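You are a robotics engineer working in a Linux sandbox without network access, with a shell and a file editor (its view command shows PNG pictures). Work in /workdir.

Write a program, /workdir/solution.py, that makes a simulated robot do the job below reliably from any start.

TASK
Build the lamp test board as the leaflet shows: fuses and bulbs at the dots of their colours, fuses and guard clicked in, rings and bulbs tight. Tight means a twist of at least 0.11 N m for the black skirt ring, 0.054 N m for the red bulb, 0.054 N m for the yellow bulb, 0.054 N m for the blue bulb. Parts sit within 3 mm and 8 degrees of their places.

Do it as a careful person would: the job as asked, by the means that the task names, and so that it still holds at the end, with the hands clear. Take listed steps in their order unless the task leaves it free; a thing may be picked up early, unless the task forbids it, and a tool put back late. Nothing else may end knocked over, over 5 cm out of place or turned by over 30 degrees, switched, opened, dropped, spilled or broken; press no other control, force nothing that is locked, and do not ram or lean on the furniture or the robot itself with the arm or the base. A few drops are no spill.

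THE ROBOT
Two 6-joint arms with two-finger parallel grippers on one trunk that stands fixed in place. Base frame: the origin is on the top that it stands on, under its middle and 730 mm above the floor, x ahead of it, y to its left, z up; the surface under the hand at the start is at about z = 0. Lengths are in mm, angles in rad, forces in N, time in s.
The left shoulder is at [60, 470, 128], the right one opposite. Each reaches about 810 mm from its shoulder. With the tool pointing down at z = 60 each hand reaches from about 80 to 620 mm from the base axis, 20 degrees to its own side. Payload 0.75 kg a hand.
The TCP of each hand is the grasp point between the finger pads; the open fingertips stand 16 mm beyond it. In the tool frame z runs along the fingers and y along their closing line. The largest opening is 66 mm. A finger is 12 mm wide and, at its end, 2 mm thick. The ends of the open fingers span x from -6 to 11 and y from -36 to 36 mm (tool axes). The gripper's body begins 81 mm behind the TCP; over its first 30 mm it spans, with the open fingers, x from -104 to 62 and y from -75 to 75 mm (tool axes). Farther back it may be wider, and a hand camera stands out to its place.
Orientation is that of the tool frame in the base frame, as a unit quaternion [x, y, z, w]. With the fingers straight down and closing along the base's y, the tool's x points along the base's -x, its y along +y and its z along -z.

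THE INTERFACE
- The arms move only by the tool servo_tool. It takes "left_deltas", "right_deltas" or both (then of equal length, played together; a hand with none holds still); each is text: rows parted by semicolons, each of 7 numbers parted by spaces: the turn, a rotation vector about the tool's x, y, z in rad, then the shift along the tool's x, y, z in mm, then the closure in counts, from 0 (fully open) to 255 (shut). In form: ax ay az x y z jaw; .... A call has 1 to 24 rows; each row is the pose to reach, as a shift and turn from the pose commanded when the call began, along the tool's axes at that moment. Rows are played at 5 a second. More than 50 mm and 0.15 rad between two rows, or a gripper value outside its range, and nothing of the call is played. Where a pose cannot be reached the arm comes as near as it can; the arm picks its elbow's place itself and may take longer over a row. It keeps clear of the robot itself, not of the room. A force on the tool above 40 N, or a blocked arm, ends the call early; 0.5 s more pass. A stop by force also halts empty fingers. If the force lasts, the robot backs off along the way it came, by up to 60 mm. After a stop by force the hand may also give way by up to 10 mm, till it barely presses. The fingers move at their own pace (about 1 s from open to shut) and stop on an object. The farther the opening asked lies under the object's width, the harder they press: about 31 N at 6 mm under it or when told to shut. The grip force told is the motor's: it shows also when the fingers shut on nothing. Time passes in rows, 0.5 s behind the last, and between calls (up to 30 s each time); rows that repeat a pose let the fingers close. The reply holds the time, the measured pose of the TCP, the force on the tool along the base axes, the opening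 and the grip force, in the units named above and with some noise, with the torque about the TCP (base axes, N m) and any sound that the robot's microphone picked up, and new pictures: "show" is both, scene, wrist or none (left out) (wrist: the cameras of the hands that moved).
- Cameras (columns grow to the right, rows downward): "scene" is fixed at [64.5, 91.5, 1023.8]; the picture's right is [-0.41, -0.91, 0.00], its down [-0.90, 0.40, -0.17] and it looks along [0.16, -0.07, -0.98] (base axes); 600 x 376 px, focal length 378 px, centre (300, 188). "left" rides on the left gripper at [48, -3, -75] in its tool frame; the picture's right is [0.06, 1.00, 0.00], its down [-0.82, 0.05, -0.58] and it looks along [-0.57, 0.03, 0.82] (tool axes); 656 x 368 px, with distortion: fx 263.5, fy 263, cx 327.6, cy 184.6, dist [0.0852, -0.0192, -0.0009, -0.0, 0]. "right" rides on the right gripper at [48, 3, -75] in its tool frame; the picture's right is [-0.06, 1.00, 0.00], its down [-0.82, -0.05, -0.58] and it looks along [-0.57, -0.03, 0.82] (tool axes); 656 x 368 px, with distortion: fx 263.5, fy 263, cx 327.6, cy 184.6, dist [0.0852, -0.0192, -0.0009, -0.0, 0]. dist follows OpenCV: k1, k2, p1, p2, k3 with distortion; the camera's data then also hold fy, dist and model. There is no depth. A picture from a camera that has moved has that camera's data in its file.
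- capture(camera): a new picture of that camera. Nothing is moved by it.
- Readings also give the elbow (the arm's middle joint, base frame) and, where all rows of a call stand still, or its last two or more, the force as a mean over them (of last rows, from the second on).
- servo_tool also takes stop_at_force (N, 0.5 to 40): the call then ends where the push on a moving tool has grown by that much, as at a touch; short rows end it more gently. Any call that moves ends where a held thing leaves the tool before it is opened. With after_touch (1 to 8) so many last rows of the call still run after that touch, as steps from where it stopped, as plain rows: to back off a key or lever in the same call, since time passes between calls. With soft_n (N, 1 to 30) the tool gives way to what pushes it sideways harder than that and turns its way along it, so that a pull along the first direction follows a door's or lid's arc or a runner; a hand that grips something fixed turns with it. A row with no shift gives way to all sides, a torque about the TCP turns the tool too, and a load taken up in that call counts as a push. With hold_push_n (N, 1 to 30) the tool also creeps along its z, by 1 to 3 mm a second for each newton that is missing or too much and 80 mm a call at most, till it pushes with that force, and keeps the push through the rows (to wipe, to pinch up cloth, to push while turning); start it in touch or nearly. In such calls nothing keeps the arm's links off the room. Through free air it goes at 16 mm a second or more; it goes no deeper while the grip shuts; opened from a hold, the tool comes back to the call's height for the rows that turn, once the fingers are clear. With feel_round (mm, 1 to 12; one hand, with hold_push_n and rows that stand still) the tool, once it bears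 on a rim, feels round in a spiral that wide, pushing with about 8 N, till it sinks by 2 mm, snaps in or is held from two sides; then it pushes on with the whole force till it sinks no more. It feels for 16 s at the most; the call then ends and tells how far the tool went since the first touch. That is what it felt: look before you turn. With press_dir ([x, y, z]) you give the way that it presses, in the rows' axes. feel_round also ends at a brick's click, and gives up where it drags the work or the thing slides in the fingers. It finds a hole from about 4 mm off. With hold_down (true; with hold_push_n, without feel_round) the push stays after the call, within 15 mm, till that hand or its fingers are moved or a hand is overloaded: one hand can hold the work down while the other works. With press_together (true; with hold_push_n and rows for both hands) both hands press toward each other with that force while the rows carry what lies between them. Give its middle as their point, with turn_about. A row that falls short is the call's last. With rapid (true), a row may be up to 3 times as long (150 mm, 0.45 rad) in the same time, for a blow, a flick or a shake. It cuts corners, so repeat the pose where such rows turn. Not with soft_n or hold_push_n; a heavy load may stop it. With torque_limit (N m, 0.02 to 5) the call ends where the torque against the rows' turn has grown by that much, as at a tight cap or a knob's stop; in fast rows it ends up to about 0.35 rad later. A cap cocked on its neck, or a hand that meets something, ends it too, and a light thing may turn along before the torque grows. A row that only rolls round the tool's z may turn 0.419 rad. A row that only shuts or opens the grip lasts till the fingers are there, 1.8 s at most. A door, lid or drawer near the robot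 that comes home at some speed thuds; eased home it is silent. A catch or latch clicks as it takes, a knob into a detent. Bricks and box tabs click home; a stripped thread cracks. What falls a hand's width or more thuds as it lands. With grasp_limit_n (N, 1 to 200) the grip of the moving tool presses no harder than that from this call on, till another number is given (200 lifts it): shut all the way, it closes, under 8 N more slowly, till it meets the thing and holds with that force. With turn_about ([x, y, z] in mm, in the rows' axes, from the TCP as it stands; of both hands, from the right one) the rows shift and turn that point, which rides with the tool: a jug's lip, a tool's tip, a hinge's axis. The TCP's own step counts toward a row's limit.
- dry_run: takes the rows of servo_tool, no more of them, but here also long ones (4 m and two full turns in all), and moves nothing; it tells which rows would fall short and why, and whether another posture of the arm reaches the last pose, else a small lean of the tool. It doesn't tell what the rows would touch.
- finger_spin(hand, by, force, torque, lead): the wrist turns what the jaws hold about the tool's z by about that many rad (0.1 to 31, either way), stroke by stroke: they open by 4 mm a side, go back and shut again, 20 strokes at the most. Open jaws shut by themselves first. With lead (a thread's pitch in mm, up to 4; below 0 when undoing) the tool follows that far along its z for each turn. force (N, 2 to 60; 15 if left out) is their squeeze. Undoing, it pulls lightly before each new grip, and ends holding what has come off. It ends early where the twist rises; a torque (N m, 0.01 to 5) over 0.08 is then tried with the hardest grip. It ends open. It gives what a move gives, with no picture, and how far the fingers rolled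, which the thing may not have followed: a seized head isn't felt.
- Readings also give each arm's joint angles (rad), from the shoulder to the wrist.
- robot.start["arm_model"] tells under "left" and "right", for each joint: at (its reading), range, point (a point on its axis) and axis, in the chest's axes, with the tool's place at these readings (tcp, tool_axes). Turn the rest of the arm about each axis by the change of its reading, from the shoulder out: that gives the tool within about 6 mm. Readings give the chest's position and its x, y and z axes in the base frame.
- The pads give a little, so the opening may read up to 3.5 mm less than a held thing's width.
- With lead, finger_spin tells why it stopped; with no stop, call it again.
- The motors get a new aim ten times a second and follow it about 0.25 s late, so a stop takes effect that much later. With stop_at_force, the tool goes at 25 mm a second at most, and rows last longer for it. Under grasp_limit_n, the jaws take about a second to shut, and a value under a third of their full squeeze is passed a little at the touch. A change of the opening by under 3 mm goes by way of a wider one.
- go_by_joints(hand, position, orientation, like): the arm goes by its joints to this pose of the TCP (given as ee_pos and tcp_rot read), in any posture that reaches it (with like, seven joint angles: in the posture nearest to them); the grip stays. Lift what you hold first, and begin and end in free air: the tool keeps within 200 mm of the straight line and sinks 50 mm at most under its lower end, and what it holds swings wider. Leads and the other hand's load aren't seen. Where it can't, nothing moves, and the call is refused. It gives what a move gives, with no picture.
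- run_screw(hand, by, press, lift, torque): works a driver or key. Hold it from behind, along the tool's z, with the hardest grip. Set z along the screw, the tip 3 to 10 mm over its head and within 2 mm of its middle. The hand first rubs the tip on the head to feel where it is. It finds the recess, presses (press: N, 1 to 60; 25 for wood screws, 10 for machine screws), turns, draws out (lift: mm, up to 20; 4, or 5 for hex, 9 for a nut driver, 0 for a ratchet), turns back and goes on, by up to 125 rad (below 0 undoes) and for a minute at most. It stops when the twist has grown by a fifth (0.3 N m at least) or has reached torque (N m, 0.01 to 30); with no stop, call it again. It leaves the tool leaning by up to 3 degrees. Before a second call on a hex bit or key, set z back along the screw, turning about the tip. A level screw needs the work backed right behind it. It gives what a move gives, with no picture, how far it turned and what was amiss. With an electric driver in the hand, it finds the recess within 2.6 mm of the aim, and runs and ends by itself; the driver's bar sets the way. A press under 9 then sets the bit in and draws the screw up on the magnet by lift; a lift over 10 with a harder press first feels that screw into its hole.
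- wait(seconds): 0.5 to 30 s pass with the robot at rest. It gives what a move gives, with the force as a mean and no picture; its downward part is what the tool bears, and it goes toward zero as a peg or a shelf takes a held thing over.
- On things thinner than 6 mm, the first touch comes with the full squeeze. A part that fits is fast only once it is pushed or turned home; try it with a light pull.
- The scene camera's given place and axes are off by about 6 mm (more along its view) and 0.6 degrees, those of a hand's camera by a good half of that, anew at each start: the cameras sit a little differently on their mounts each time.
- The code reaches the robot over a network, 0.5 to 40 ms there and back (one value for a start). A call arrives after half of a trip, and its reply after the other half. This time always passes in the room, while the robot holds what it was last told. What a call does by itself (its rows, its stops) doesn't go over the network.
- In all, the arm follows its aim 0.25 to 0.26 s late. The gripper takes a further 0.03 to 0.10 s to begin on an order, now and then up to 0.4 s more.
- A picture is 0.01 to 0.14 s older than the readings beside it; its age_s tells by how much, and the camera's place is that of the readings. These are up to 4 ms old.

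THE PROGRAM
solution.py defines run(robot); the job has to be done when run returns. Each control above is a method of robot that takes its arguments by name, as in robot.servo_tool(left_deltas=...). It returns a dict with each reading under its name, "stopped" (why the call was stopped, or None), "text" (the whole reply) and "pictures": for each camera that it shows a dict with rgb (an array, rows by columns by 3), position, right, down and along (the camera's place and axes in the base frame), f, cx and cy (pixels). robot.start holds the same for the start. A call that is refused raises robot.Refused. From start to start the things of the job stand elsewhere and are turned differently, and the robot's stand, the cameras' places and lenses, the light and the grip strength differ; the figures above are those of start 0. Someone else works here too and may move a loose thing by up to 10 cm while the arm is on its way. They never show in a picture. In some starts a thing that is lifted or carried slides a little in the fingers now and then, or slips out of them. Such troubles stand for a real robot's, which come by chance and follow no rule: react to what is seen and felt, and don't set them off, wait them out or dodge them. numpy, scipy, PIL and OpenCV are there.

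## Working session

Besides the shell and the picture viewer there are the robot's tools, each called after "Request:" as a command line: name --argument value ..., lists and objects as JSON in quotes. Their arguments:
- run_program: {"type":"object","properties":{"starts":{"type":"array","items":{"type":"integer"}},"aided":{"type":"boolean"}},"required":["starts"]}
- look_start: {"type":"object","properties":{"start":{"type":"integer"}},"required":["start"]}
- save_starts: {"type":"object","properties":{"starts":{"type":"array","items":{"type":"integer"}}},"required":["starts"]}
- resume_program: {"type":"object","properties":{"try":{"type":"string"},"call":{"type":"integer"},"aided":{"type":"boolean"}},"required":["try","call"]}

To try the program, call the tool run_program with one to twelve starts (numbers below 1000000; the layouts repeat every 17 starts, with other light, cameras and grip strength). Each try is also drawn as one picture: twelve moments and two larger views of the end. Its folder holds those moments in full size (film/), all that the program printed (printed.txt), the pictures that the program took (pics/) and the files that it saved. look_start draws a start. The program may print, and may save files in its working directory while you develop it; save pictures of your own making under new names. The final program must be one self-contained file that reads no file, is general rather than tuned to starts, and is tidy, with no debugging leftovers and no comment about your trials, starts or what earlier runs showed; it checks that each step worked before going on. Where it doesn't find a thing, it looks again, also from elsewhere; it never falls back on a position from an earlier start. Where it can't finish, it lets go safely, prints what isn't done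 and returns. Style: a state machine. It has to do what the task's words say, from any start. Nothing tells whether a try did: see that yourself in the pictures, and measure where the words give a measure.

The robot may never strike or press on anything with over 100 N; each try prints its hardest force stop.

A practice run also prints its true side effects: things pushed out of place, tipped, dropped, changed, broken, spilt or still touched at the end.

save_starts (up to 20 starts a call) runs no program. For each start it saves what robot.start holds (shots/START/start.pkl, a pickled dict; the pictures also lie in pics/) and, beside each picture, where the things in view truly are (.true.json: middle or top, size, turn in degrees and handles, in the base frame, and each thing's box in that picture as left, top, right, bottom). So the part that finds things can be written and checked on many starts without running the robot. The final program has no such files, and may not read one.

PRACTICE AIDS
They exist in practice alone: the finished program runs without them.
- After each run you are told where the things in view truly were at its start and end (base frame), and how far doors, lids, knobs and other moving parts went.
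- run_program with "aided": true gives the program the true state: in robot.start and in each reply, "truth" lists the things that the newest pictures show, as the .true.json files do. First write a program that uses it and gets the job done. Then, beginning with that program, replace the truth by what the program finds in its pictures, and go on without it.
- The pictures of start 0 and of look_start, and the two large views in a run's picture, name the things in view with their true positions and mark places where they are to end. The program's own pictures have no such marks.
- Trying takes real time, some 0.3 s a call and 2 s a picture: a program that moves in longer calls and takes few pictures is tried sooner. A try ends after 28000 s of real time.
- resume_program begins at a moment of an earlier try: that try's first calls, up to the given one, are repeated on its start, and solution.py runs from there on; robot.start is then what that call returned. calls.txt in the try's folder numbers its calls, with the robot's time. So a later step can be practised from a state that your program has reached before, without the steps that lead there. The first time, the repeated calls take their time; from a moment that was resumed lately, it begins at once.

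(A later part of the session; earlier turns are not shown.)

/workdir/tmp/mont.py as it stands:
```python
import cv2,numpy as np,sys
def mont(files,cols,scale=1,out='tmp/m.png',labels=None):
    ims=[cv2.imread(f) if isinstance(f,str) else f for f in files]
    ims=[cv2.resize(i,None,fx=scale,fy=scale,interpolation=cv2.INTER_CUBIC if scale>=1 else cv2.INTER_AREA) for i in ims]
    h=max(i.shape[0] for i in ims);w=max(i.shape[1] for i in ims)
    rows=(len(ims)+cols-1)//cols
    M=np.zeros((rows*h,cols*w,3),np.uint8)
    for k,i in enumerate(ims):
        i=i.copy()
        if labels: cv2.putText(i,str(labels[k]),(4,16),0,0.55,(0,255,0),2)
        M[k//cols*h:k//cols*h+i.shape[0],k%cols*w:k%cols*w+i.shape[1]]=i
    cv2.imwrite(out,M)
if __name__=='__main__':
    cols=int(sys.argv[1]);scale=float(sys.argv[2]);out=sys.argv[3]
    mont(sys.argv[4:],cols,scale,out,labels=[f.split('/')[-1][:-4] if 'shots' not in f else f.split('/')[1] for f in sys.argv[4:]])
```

Request:
run_program --starts '[0]' --aided true

```text
start 0: the program ran to its end; ended at 35 s after 41 calls; force stops 0; side effects: none; picture: runs/003_start0/film.png
truly, at the start (base frame, mm): wooden lamp base middle [242.0, -43.0, 17.0], turned -84.0 degrees; cream holder foot middle [93.0, 14.0, 12.0], turned 65.0 degrees; brass lamp shell middle [175.0, -272.0, 13.0], turned 11.0 degrees; cream holder foot middle [194.0, 200.0, 12.0], turned 99.0 degrees; brass lamp shell middle [252.0, -369.0, 13.0], turned -98.0 degrees; cream holder foot middle [369.0, 265.0, 12.0], turned 67.0 degrees; brass lamp shell middle [511.0, -286.0, 13.0], turned 2.0 degrees; black skirt ring middle [65.0, -196.0, 14.0], turned 43.0 degrees; red bulb middle [408.0, 33.0, 41.0], turned -106.0 degrees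; red fuse middle [367.0, -223.0, 9.0], turned -162.0 degrees; black skirt ring middle [269.0, -254.0, 14.0], turned -113.0 degrees; yellow bulb middle [391.0, -24.0, 41.0], turned -106.0 degrees; yellow fuse middle [370.0, -116.0, 14.0], turned -88.0 degrees; black skirt ring middle [341.0, -320.0, 14.0], turned 104.0 degrees; blue bulb middle [424.0, 91.0, 41.0], turned -106.0 degrees; blue fuse middle [371.0, -166.0, 14.0], turned -88.0 degrees
truly, at the end (base frame, mm): wooden lamp base middle [242.0, -43.0, 17.0], turned -84.0 degrees; cream holder foot middle [93.0, 14.0, 12.0], turned 65.0 degrees; brass lamp shell middle [175.0, -272.0, 13.0], turned 11.0 degrees; cream holder foot middle [194.0, 200.0, 12.0], turned 99.0 degrees; brass lamp shell middle [252.0, -369.0, 13.0], turned -98.0 degrees; cream holder foot middle [369.0, 265.0, 12.0], turned 67.0 degrees; brass lamp shell middle [511.0, -286.0, 13.0], turned 2.0 degrees; black skirt ring middle [65.0, -196.0, 14.0], turned 43.0 degrees; red bulb middle [408.0, 33.0, 41.0], turned -106.0 degrees; red fuse middle [367.0, -223.0, 9.0], turned -162.0 degrees; black skirt ring middle [269.0, -254.0, 14.0], turned -113.0 degrees; yellow bulb middle [391.0, -24.0, 41.0], turned -106.0 degrees; yellow fuse middle [370.0, -116.0, 14.0], turned -88.0 degrees; black skirt ring middle [341.0, -320.0, 14.0], turned 104.0 degrees; blue bulb middle [424.0, 91.0, 41.0], turned -106.0 degrees; blue fuse middle [371.0, -166.0, 14.0], turned -88.0 degrees
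g', 'centre': [65.0, -196.0, 14.0], 'size': [44.0, 44.0, 27.0], 'yaw': 43.0, 'tilt': 0, 'foot_top_z': [0.0, 27.0]}, {'name': 'red bulb', 'centre': [408.0, 33.0, 41.0], 'size': [45.0, 45.0, 73.0], 'yaw': -106.0, 'tilt': 0, 'foot_top_z': [4.0, 77.0]}, {'name': 'red fuse', 'centre': [367.0, -223.0, 9.0], 'size': [38.0, 10.0, 10.0], 'yaw': -162.0, 'tilt': 0, 'foot_top_z': [4.0, 14.0]}, {'name': 'black skirt ring', 'centre': [269.0, -254.0, 14.0], 'size': [44.0, 44.0, 27.0], 'yaw': -113.0, 'tilt': 0, 'foot_top_z': [0.0, 27.0]}, {'name': 'yellow bulb', 'centre': [391.0, -24.0, 41.0], 'size': [45.0, 45.0, 73.0], 'yaw': -106.0, 'tilt': 0, 'foot_top_z': [4.0, 77.0]}, {'name': 'yellow fuse', 'centre': [370.0, -116.0, 14.0], 'size': [38.0, 10.0, 10.0], 'yaw': -88.0, 'tilt': 0, 'foot_top_z': [9.0, 19.0]}, {'name': 'black skirt ring', 'centre': [341.0, -320.0, 14.0], 'size': [44.0, 44.0, 27.0], 'yaw': 104.0, 'tilt': 0, 'foot_top_z': [0.0, 27.0]}, {'name': 'blue bulb', 'centre': [424.0, 91.0, 41.0], 'size': [45.0, 45.0, 73.0], 'yaw': -106.0, 'tilt': 0, 'foot_top_z': [4.0, 77.0]}, {'name': 'blue fuse', 'centre': [371.0, -166.0, 14.0], 'size': [38.0, 10.0, 10.0], 'yaw': -88.0, 'tilt': 0, 'foot_top_z': [9.0, 19.0]}]
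move right [220, -43, 150] -> [219.7, -49.8, 151.2] [-0.11 -1.03 -0.69] [-4.1, -10.6, -3.6] 12.4 None
move right [200, -43, 70] -> [202.9, -39.7, 74.8] [-0.8  -0.57  0.46] [1.0, 1.1, 2.9] 13.6 None
move right [240, -130, 70] -> [236.9, -129.2, 62.6] [0.8  0.69 0.  ] [3.1, 8.4, -0.5] 14.7 None
move right [210, -60, 70] -> [211.7, -64.7, 73.3] [0.08 0.08 0.81] [-2.2, -10.1, -0.5] 17.7 None
move right [360, -170, 60] -> [356.0, -164.5, 60.8] [-0.46  0.46 -1.6 ] [-7.6, -7.2, -0.7] 20.6 None
move right [410, -170, 70] -> [410.6, -170.5, 68.4] [0.11 0.34 0.92] [-7.6, -6.3, -0.3] 21.5 None
move right [260, -254, 60] -> [265.5, -255.1, 58.2] [-0.23 -0.46 -0.11] [6.0, 4.0, -1.6] 23.1 None
move right [170, -272, 60] -> [170.0, -269.7, 61.0] [-0.11 -0.23 -0.11] [4.1, 5.5, -0.3] 24.2 None
move right [170, -272, 45] -> [167.8, -271.2, 47.1] [ 0.02 -0.26  0.25] [-0.1, 1.8, 3.7] 26.4 None
move right [250, -300, 200] -> [247.6, -303.0, 194.1] [ 0.57  0.57 -0.92] [-3.4, -2.5, -3.5] 28.5 None
move left [190, 200, 60] -> [192.7, 198.6, 65.8] [ 0.46 -0.8   0.23] [0.9, -1.7, 3.9] 30.4 None
move left [190, 200, 50] -> [189.3, 200.2, 48.8] [-0.22  0.29 -0.68] [1.1, -1.6, 3.6] 32.8 None
move left [380, 40, 120] -> [373.7, 40.0, 113.5] [-0.57  0.69  1.03] [-10.7, 14.4, -3.4] 35.2 None
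```

```bash
cd /workdir; ls runs/003_start0 runs/003_start0/*/; cut -c1-600 runs/003_start0/printed.txt | head -60; head -5 runs/003_start0/calls.txt | cut -c1-400; P=runs/003_start0/pics; python3 tmp/mont.py 2 1.4 tmp/a.png $(ls $P/*.png | grep -v 000_ | head -7)
```

```text
runs/003_start0:
calls.txt
film
film.png
pics
printed.txt
solution.py

runs/003_start0/film/:
00_0s.png
01_5s.png
02_5s.png
03_10s.png
04_18s.png
05_23s.png
06_23s.png
07_28s.png
08_35s.png
09_35s.png
10_35s.png
11_35s.png

runs/003_start0/pics/:
000_left.json
000_left.png
000_right.json
000_right.png
000_scene.json
000_scene.png
003_right.json
003_right.png
006_right.json
006_right.png
008_right.json
008_right.png
010_right.json
010_right.png
012_right.json
012_right.png
014_right.json
014_right.png
017_right.json
017_right.png
019_right.json
019_right.png
021_right.json
021_right.png
023_right.json
023_right.png
026_right.json
026_right.png
028_right.json
028_right.png
030_right.json
030_right.png
033_right.json
033_right.png
035_right.json
035_right.png
037_right.json
037_right.png
041_left.json
041_left.png
043_left.json
043_left.png
046_left.json
046_left.png
047_scene.json
047_scene.png
[{'name': 'wooden lamp base', 'centre': [242.0, -43.0, 17.0], 'size': [300.0, 130.0, 34.0], 'yaw': -84.0, 'tilt': 0, 'foot_top_z': [0.0, 34.0]}, {'name': 'cream holder foot', 'centre': [93.0, 14.0, 12.0], 'size': [58.0, 40.0, 24.0], 'yaw': 65.0, 'tilt': 0, 'foot_top_z': [0.0, 24.0]}, {'name': 'brass lamp shell', 'centre': [175.0, -272.0, 13.0], 'size': [29.0, 35.0, 25.0], 'yaw': 11.0, 'tilt': 0, 'foot_top_z': [0.0, 25.0]}, {'name': 'cream holder foot', 'centre': [194.0, 200.0, 12.0], 'size': [58.0, 40.0, 24.0], 'yaw': 99.0, 'tilt': 0, 'foot_top_z': [0.0, 24.0]}, {'name': 'brass lamp shell', 'c
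['Refused', 'start']
move left [300, 300, 250] -> [303.0, 298.8, 249.9] [ 0.57  0.23 -0.34] [5.7, -4.2, 3.2] 2.2 None
clock: 2.2
left_ee_pos: [303.0, 298.8, 249.9]
left_tcp_rot: [-0.003, 1.0, -0.005, -0.002]
left_ft_force: [5.7, -4.2, 3.2]
left_torque: [-0.02, -0.14, 0.08]
left_width: 66.0
left_grip_force: 0.1
left_joint angles: [0.609, -0.204, 0.0, 1.723, 0.009, 1.621, 0.613]
left_elbow: [58.0, 471.9, 434.0]
right_ee_pos: [288.4, -205.5, 274.5]
right_tcp_rot: [-0.002, 1.0, -0.009, -0.006]
right_ft_force: [0.5, -0.2, 0.1]
right_torque: [0.07, 0.06, 0.04]
right_width: 66.0
right_grip_force: 0.0
right_joint angles: [0.859, -0.009, 0.0, 1.426, -0.002, 1.745, 0.853]
right_elbow: [97.0, -426.8, 428.8]
left joints allow a turn about the tool's z of: [3.665, -2.443]
chest position: [-0.2, -0.0, 127.9]
chest axes: [[1.0, 0.0, 0.0], [0.0, 1.0, 0.0], [0.0, 0.0, 1.0]]
dict_keys(['stopped', 'text', 'clock', 'left_ee_pos', 'left_tcp_rot', 'left_ft_force', 'left_torque', 'left_width', 'left_grip_force', 'left_joint angles', 'left_elbow', 'right_ee_pos', 'right_tcp_rot', 'right_ft_force', 'right_torque', 'right_width', 'right_grip_force', 'right_joint angles', 'right_elbow', "left joints allow a turn about the tool's z of", 'chest position', 'chest axes', 'truth', 'pictures'])
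move right [400, -80, 260] -> [398.6, -84.9, 257.3] [0.36 0.55 0.05] [-8.2, -11.3, -6.5] 3.7 None
move right [480, -170, 230] -> [483.2, -163.9, 225.7] [ 0.11  0.76 -0.02] [10.0, 10.7, 3.4] 5.0 None
move right [480, -70, 230] -> [477.6, -70.5, 235.9] [-0.66 -0.65 -0.32] [-11.1, -14.3, -7.9] 6.2 None
move right [480, 30, 230] -> [480.8, -54.6, 235.6] [-0.31 -0.65  0.19] [-6.0, -7.0, -1.4] 7.0 None
move right [450, 30, 150] -> [475.0, -41.8, 219.9] [-0.17 -4.96 -0.32] [3.5, 4.2, 1.4] 7.8 None
move right [450, -70, 150] -> [444.8, -66.6, 142.5] [ 0.28  0.19 -0.4 ] [9.8, 13.0, 3.0] 9.2 None
move right [450, -170, 150] -> [451.2, -168.6, 153.6] [-0.09  0.3   0.83] [8.1, 9.6, 1.0] 10.3 None
taken dict_keys(['stopped', 'text', 'taken', 'truth', 'pictures'])
[{'name': 'wooden lamp base', 'centre': [242.0, -43.0, 17.0], 'size': [300.0, 130.0, 34.0], 'yaw': -84.0, 'tilt': 0, 'foot_top_z': [0.0, 34.0]}, {'name': 'cream holder foot', 'centre': [93.0, 14.0, 12.0], 'size': [58.0, 40.0, 24.0], 'yaw': 65.0, 'tilt': 0, 'foot_top_z': [0.0, 24.0]}, {'name': 'brass lamp shell', 'centre': [175.0, -272.0, 13.0], 'size': [29.0, 35.0, 25.0], 'yaw': 11.0, 'tilt': 0, 'foot_top_z': [0.0, 25.0]}, {'name': 'cream holder foot', 'centre': [194.0, 200.0, 12.0], 'size': [58.0, 40.0, 24.0], 'yaw': 99.0, 'tilt': 0, 'foot_top_z': [0.0, 24.0]}, {'name': 'brass lamp shell', 'c
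move right [220, -43, 150] -> [219.7, -49.8, 151.2] [-0.11 -1.03 -0.69] [-4.1, -10.6, -3.6] 12.4 None
move right [200, -43, 70] -> [202.9, -39.7, 74.8] [-0.8  -0.57  0.46] [1.0, 1.1, 2.9] 13.6 None
move right [240, -130, 70] -> [236.9, -129.2, 62.6] [0.8  0.69 0.  ] [3.1, 8.4, -0.5] 14.7 None
move right [210, -60, 70] -> [211.7, -64.7, 73.3] [0.08 0.08 0.81] [-2.2, -10.1, -0.5] 17.7 None
move right [360, -170, 60] -> [356.0, -164.5, 60.8] [-0.46  0.46 -1.6 ] [-7.6, -7.2, -0.7] 20.6 None
move right [410, -170, 70] -> [410.6, -170.5, 68.4] [0.11 0.34 0.92] [-7.6, -6.3, -0.3] 21.5 None
move right [260, -254, 60] -> [265.5, -255.1, 58.2] [-0.23 -0.46 -0.11] [6.0, 4.0, -1.6] 23.1 None
move right [170, -272, 60] -> [170.0, -269.7, 61.0] [-0.11 -0.23 -0.11] [4.1, 5.5, -0.3] 24.2 None
move right [170, -272, 45] -> [167.8, -271.2, 47.1] [ 0.02 -0.26  0.25] [-0.1, 1.8, 3.7] 26.4 None
move right [250, -300, 200] -> [247.6, -303.0, 194.1] [ 0.57  0.57 -0.92] [-3.4, -2.5, -3.5] 28.5 None
move left [190, 200, 60] -> [192.7, 198.6, 65.8] [ 0.46 -0.8   0.23] [0.9, -1.7, 3.9] 30.4 None
move left [190, 200, 50] -> [189.3, 200.2, 48.8] [-0.22  0.29 -0.68] [1.1, -1.6, 3.6] 32.8 None
move left [380, 40, 120] -> [373.7, 40.0, 113.5] [-0.57  0.69  1.03] [-10.7, 14.4, -3.4] 35.2 None
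1 2.2 s servo_tool
2 3.7 s servo_tool
3 3.7 s capture
4 5.0 s servo_tool
5 5.0 s capture
```

View /workdir/runs/003_start0/film.png

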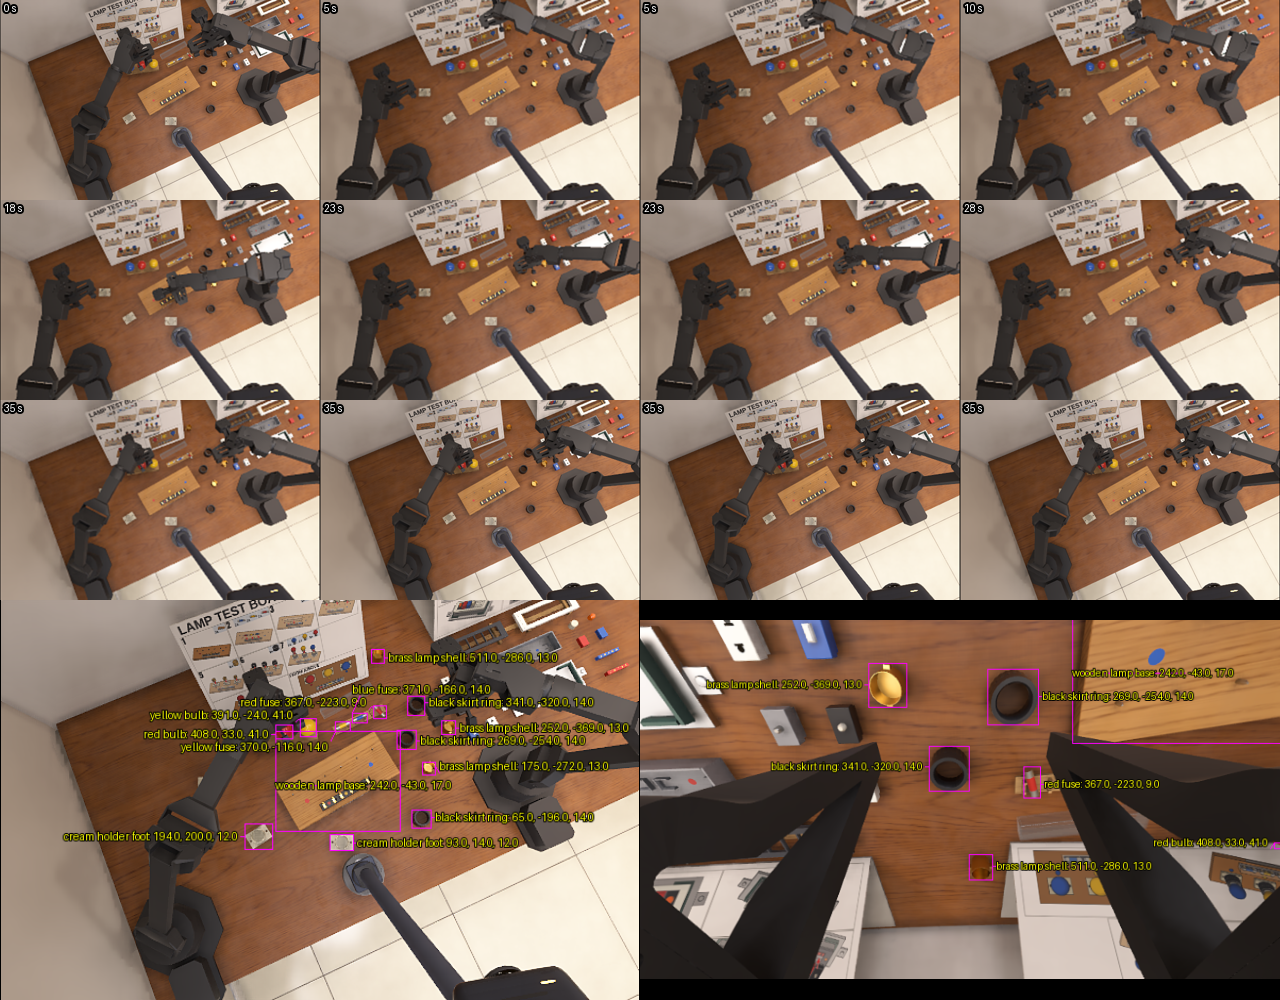

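```bash
cd /workdir; python3 - <<'E'
import sys; sys.path.insert(0,'tmp')
from mont import *
P='runs/003_start0/pics/'
ims=[cv2.imread(P+n+'_right.png')[::-1,::-1].copy() for n in ['003','006','008','012','014','017']]
mont(ims,2,1.5,'tmp/a.png')
E
```

```text
(no output)
```

View /workdir/tmp/a.png

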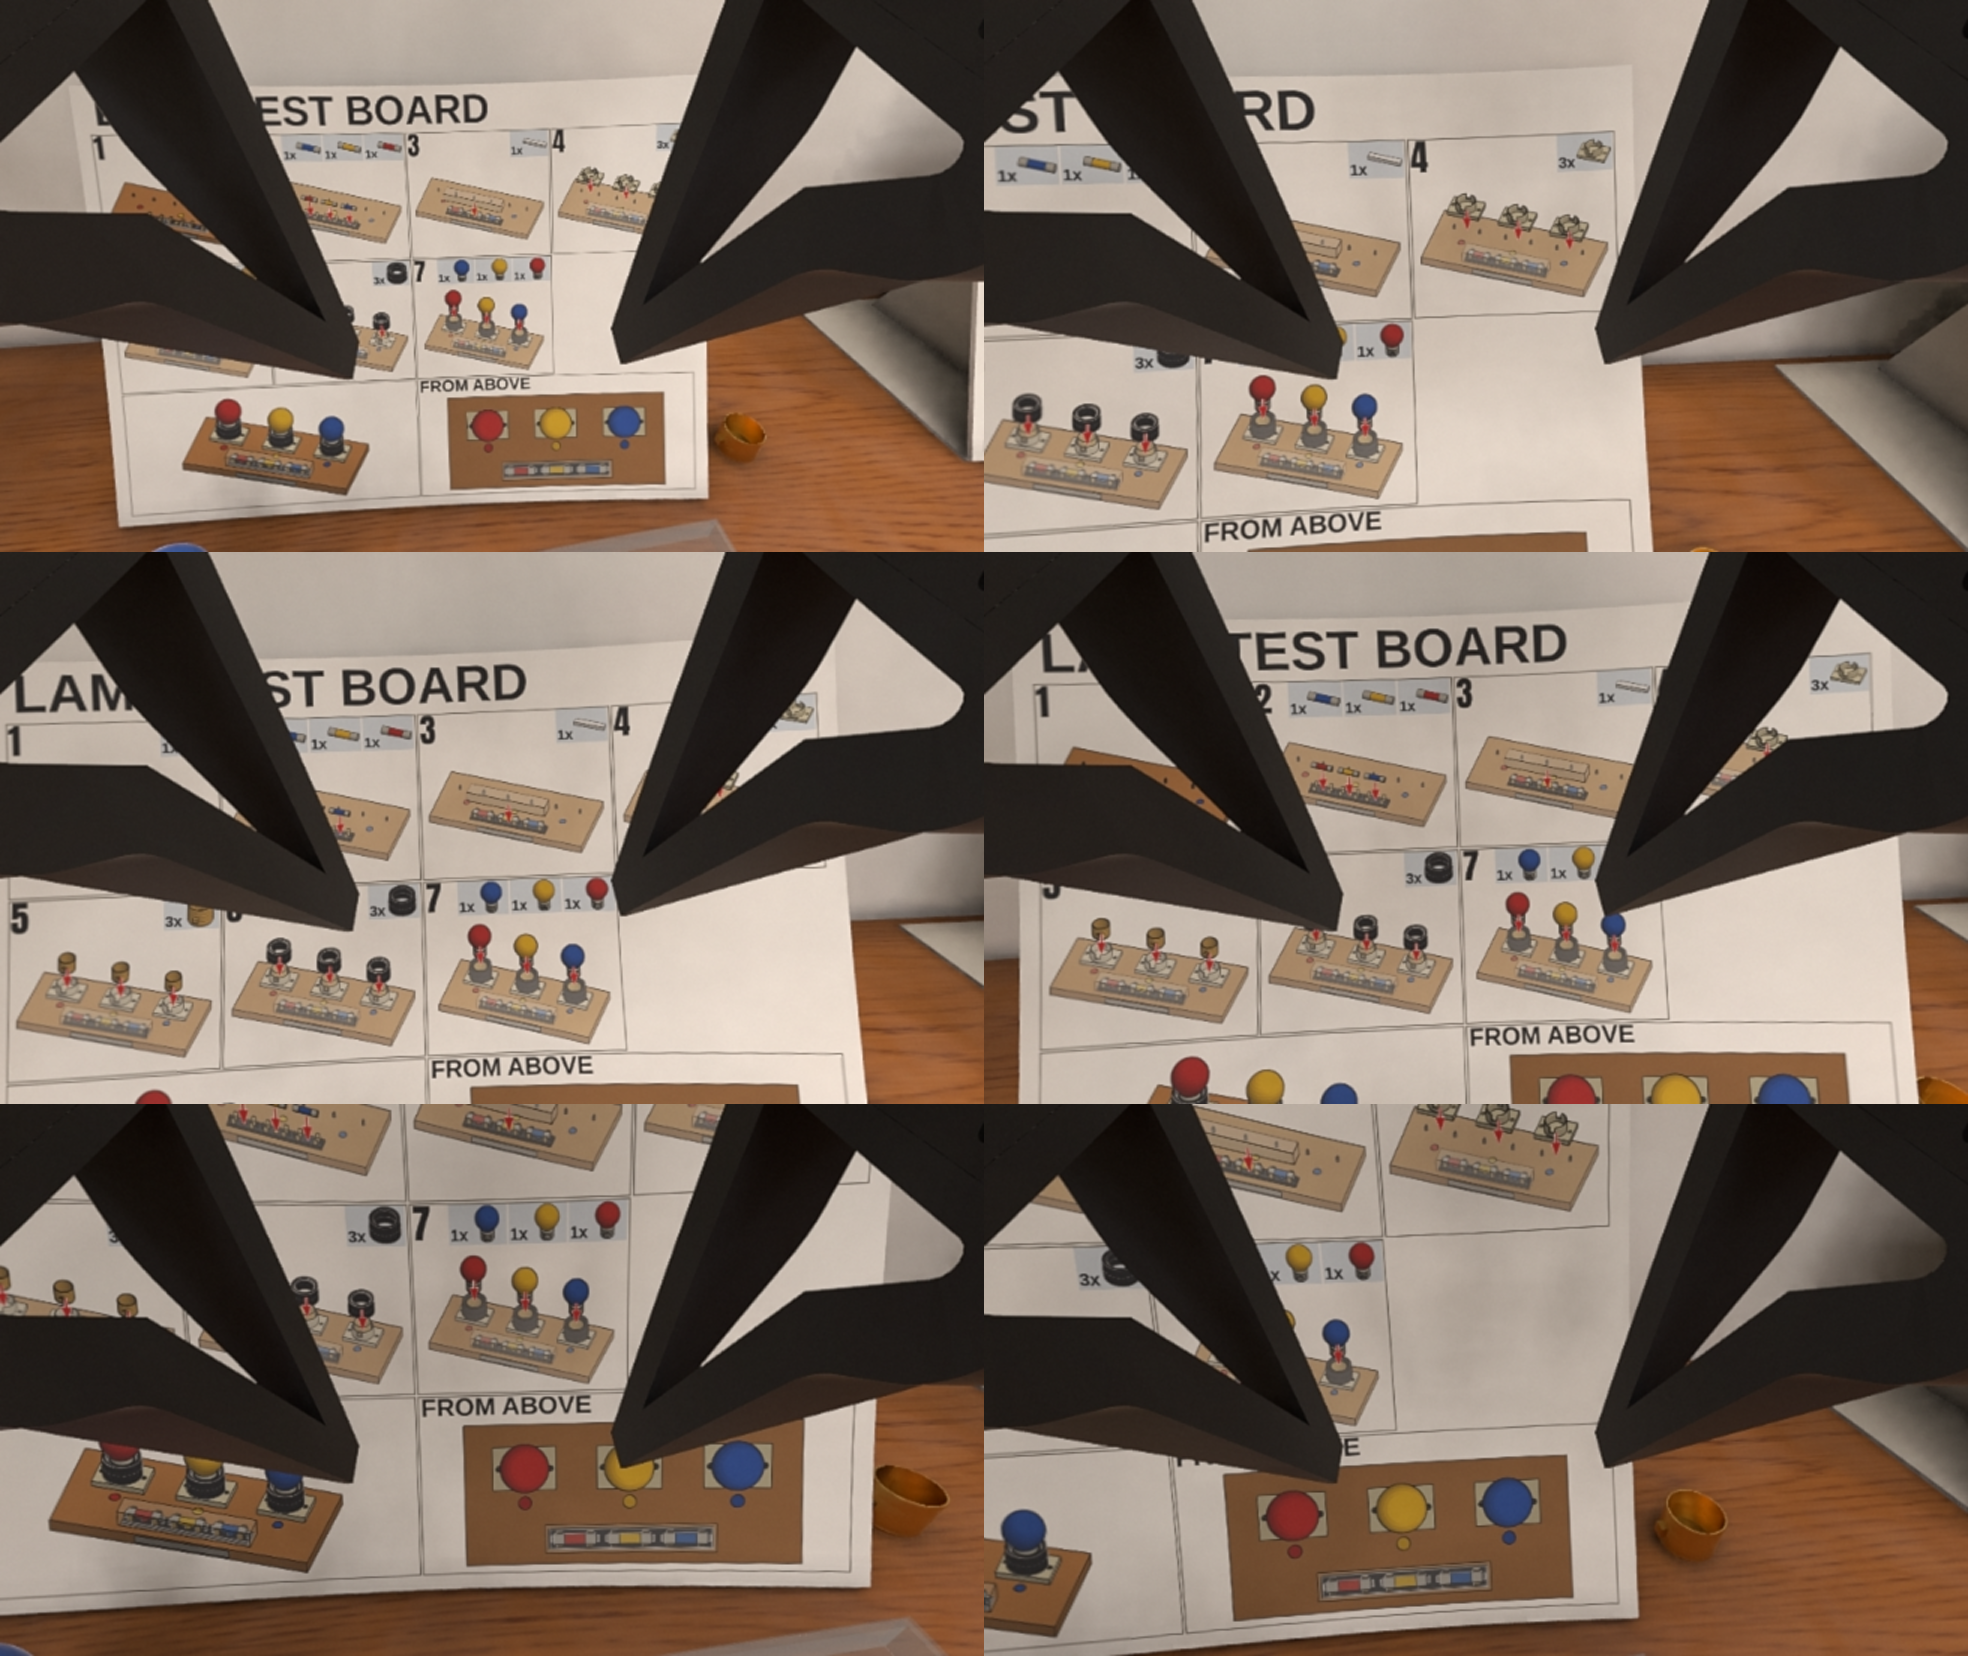

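```bash
cd /workdir; python3 - <<'E'
import sys; sys.path.insert(0,'tmp')
from mont import *
P='runs/003_start0/pics/'
ims=[cv2.imread(P+n+'.png')[::-1,::-1].copy() for n in ['019_right','021_right','023_right','026_right','028_right','030_right']]
mont(ims,2,1.5,'tmp/a.png')
ims=[cv2.imread(P+n+'.png')[::-1,::-1][120:,180:480].copy() for n in ['033_right','035_right','037_right','041_left','043_left','046_left']]
mont(ims,3,2.2,'tmp/b.png')
E
```

```text
(no output)
```

View /workdir/tmp/a.png

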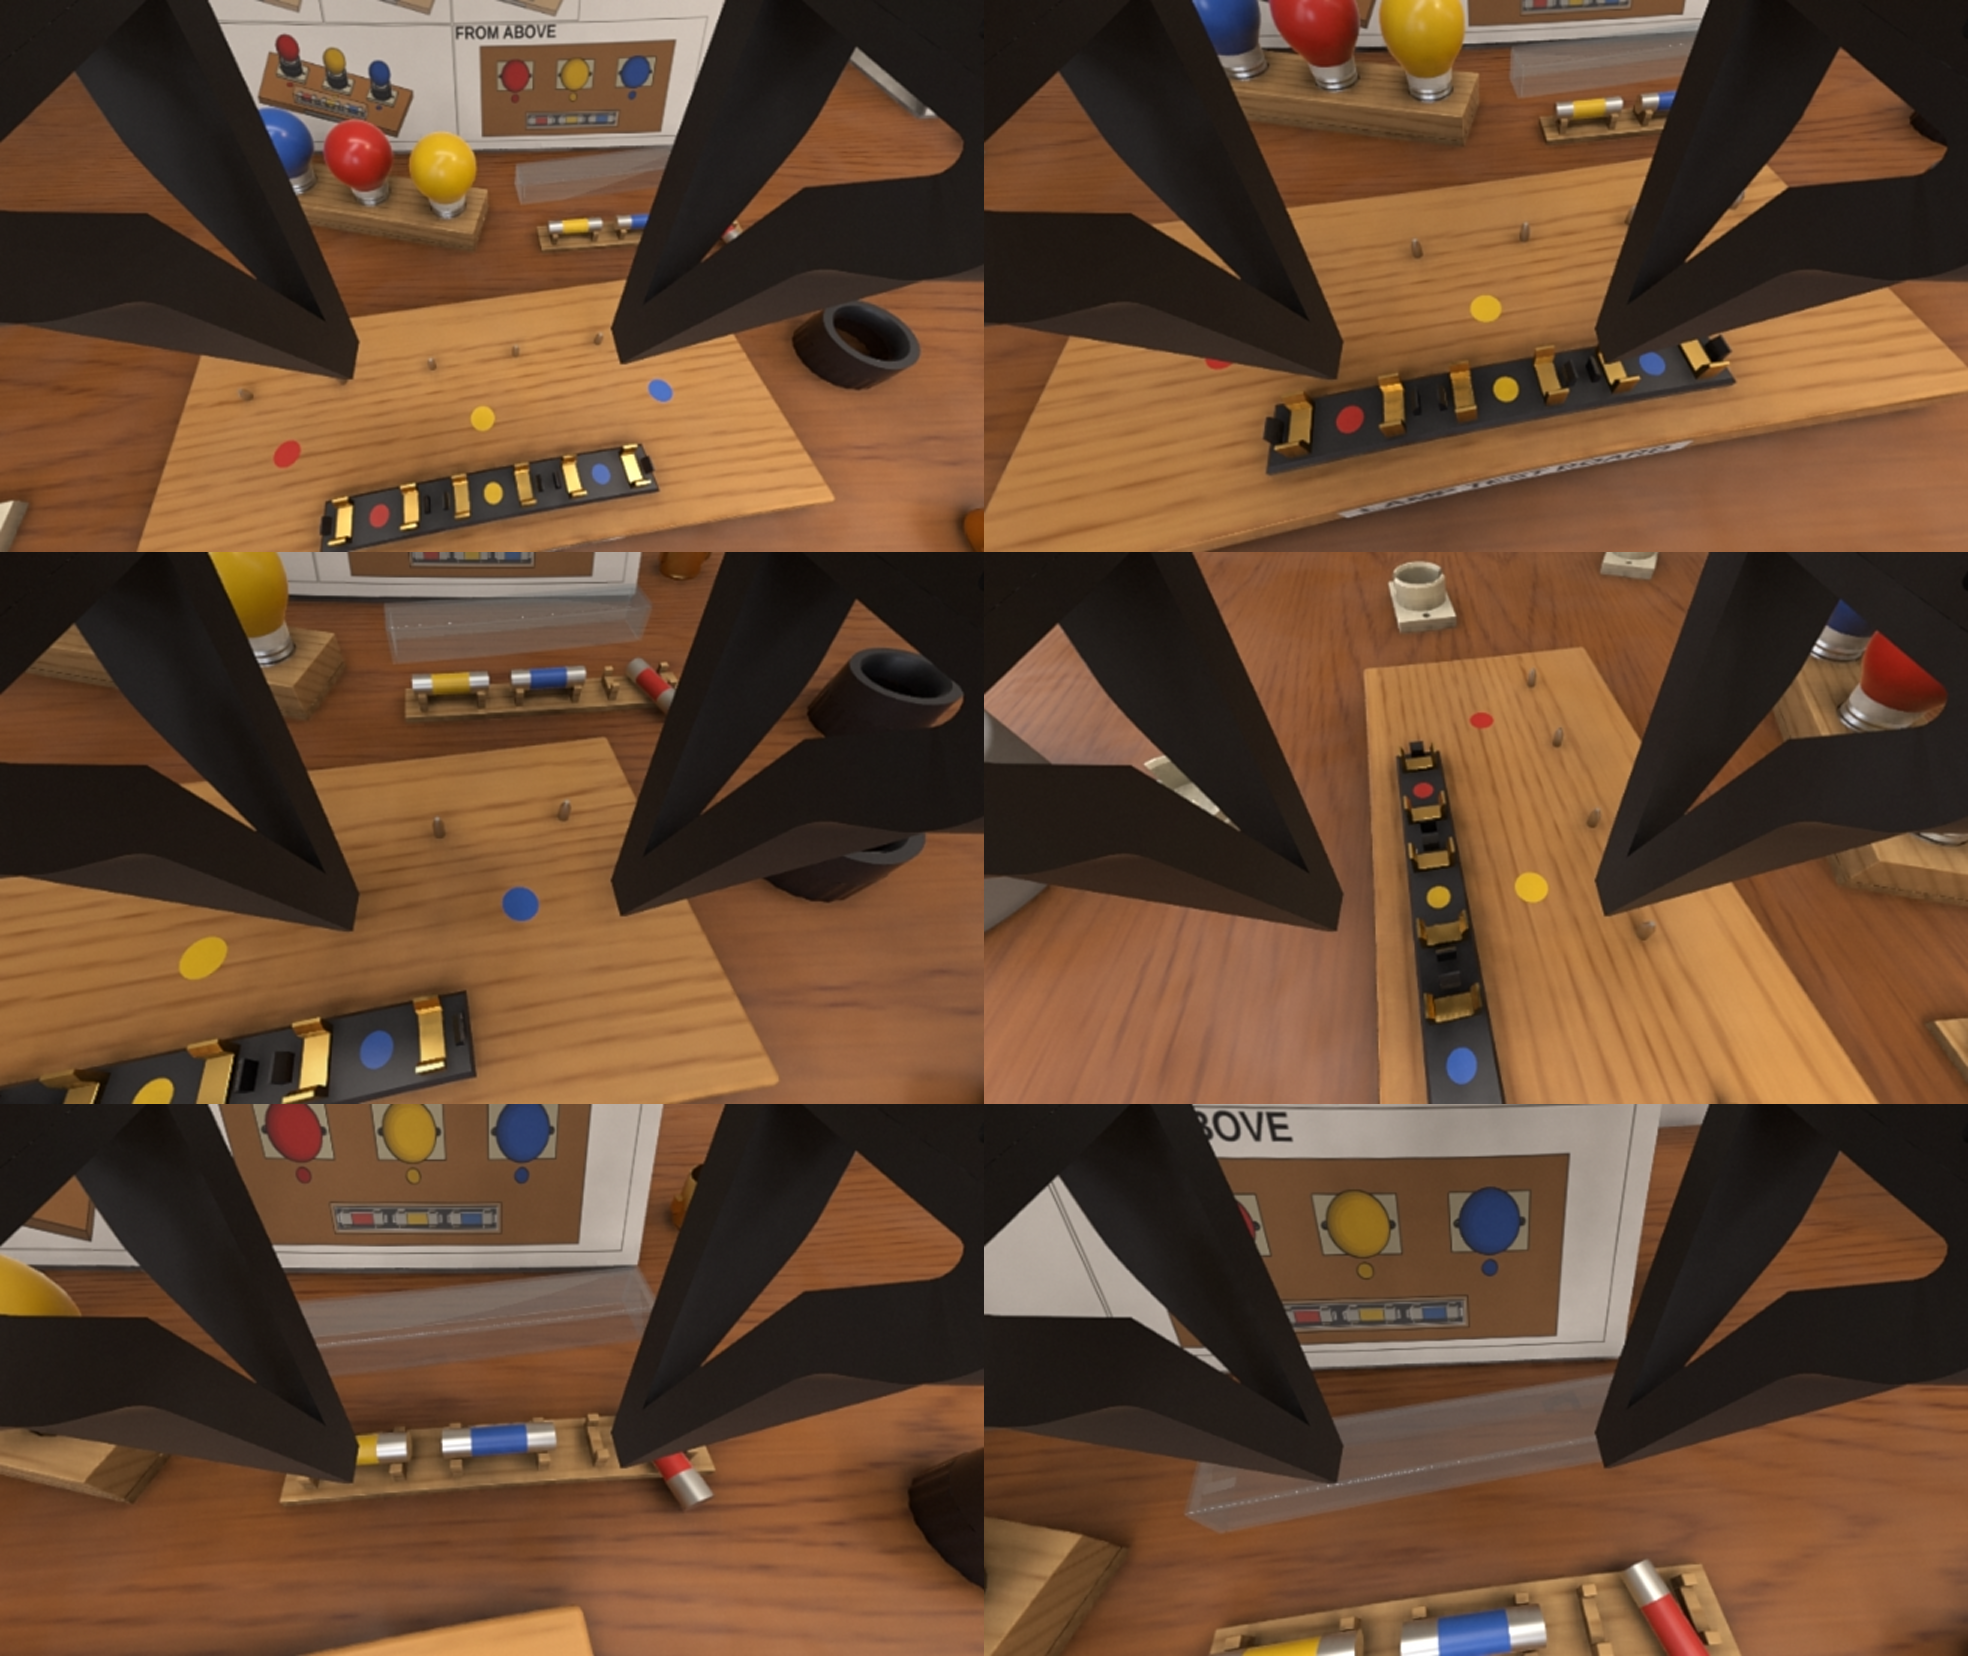

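View /workdir/tmp/b.png

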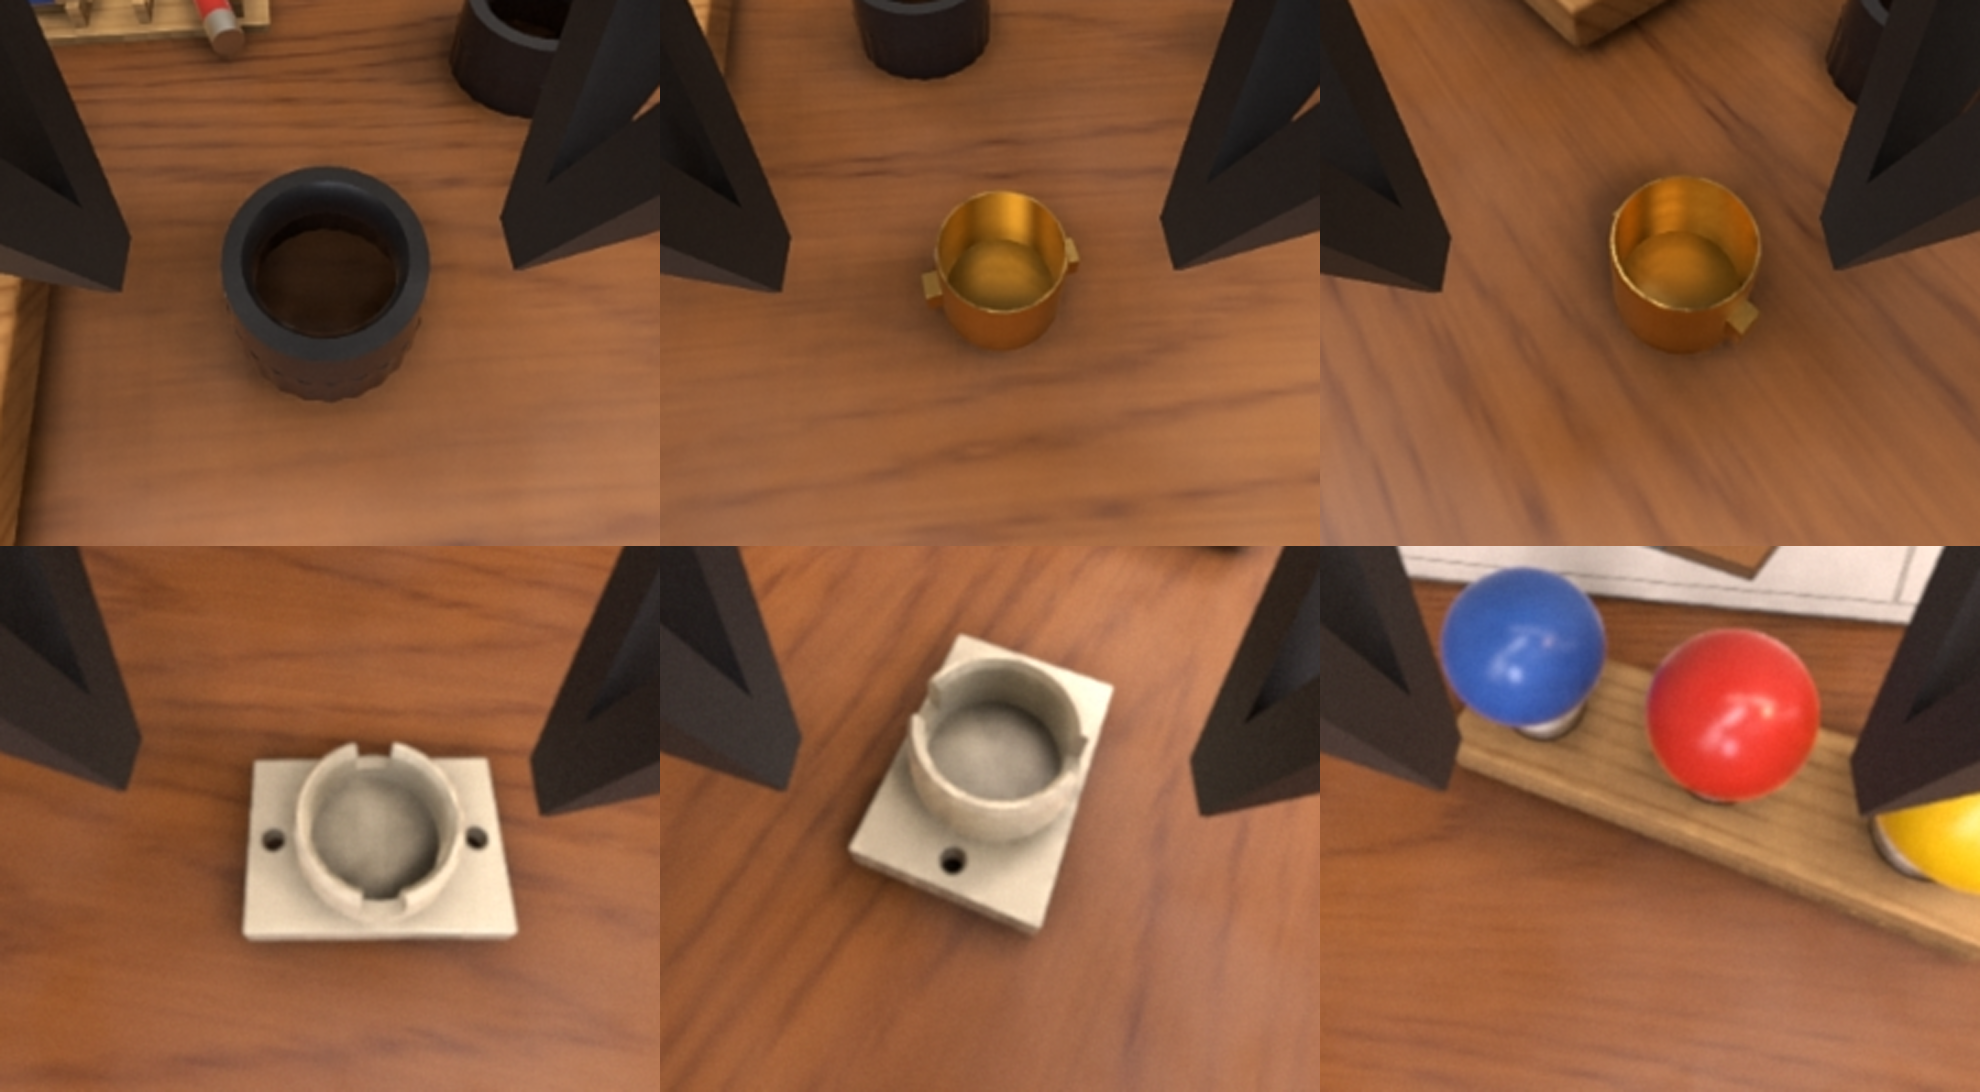

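```bash
cd /workdir
cat > solution.py <<'E'
import numpy as np, time, pickle
from scipy.spatial.transform import Rotation as Rot
def down(yaw=0,pitch=0,roll=0):
    return Rot.from_euler('z',yaw,degrees=True)*Rot.from_euler('y',-pitch,degrees=True)*Rot.from_euler('x',roll,degrees=True)*Rot.from_quat([0,1,0,0])
LOG=[]
class B:
    def __init__(s,robot):
        s.r=robot; s.last=dict(robot.start); s.jaw={'left':0,'right':0}; s.cmd={}
    def goto(s,h,p,R):
        r=s.r.go_by_joints(hand=h,position=list(map(float,p)),orientation=list(R.as_quat())); s.cmd[h]=(np.array(p,float),R); s.log('goto',h,r); return r
    def log(s,k,h,r):
        r=dict(r); r.pop('truth',None)
        LOG.append((k,h,s.cmd[h][0].copy(),s.cmd[h][1].as_matrix(),s.jaw[h],r,time.time()))
    def move(s,h,p,R,tag='move',hold=0,**kw):
        p0,R0=s.cmd[h]
        d=R0.inv().apply(np.array(p)-p0); a=(R0.inv()*R).as_rotvec()
        n=int(max(1,np.ceil(np.linalg.norm(d)/35),np.ceil(np.linalg.norm(a)/0.145)))
        rows=';'.join(' '.join('%.5f'%v for v in [*(a*min(k,n)/n),*(d*min(k,n)/n)])+' %d'%s.jaw[h] for k in range(1,min(24,n+hold)+1))
        r=s.r.servo_tool(**{h+'_deltas':rows},**kw); s.cmd[h]=(np.array(p,float),R); s.log(tag,h,r)
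        return r
def run(robot):
    b=B(robot); t0=time.time()
    base=[t for t in robot.start['truth'] if 'base' in t['name']][0]
    c=np.array(base['centre']); rng=np.random.default_rng(0)
    b.goto('left',[300,400,250],down()); b.goto('right',[300,-400,250],down())
    for h,sg in (('left',1),('right',-1)):
        sh=np.array([60,470*sg,0])
        b.move(h,[c[0],c[1]+60*sg,200],down())
        for yaw in [0,0,30,60,90,60,0,-30,-60,-90,-120,-150,-180,-140,-90,-40,0,0]:
            for k in range(2):
                R=down(yaw*sg,rng.uniform(-8,8)*k,rng.uniform(-8,8)*k)
                z=rng.uniform(90,150)
                p=np.array([c[0]-20,c[1],z])+R.apply([1,0,0])*(z-60)*0.1+np.r_[rng.uniform(-20,20,2),0]
                d=p[:2]-sh[:2]; 
                if np.linalg.norm(d)>540: p[:2]=sh[:2]+d/np.linalg.norm(d)*540
                b.move(h,p,R,tag='view',hold=2,show='wrist')
        p=np.array([c[0]+10,c[1]+40*sg,70])
        b.move(h,p,down(),hold=2,show='wrist',tag='jaw')
        for j in (50,100,150,200,255):
            b.jaw[h]=j; b.move(h,p,down(),hold=3,show='wrist',tag='jaw')
        b.jaw[h]=0
        p=np.array([c[0]-20,c[1]+40*sg,90.])
        b.move(h,p,down())
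        for ax in range(3):
            for k,st in enumerate([2]*8+[-2]*16+[2]*8):
                p=p.copy(); p[ax]+=st; b.move(h,p,down(),tag='hyst%d'%ax,**({'show':'wrist'} if k%4==3 and h=='right' else {}))
        b.move(h,[c[0],c[1]+60*sg,200],down())
        b.move(h,[300,400*sg,250],down())
    pickle.dump((robot.start,LOG),open('log.pkl','wb'))
    print('real',time.time()-t0)
E
```

```text
(no output)
```

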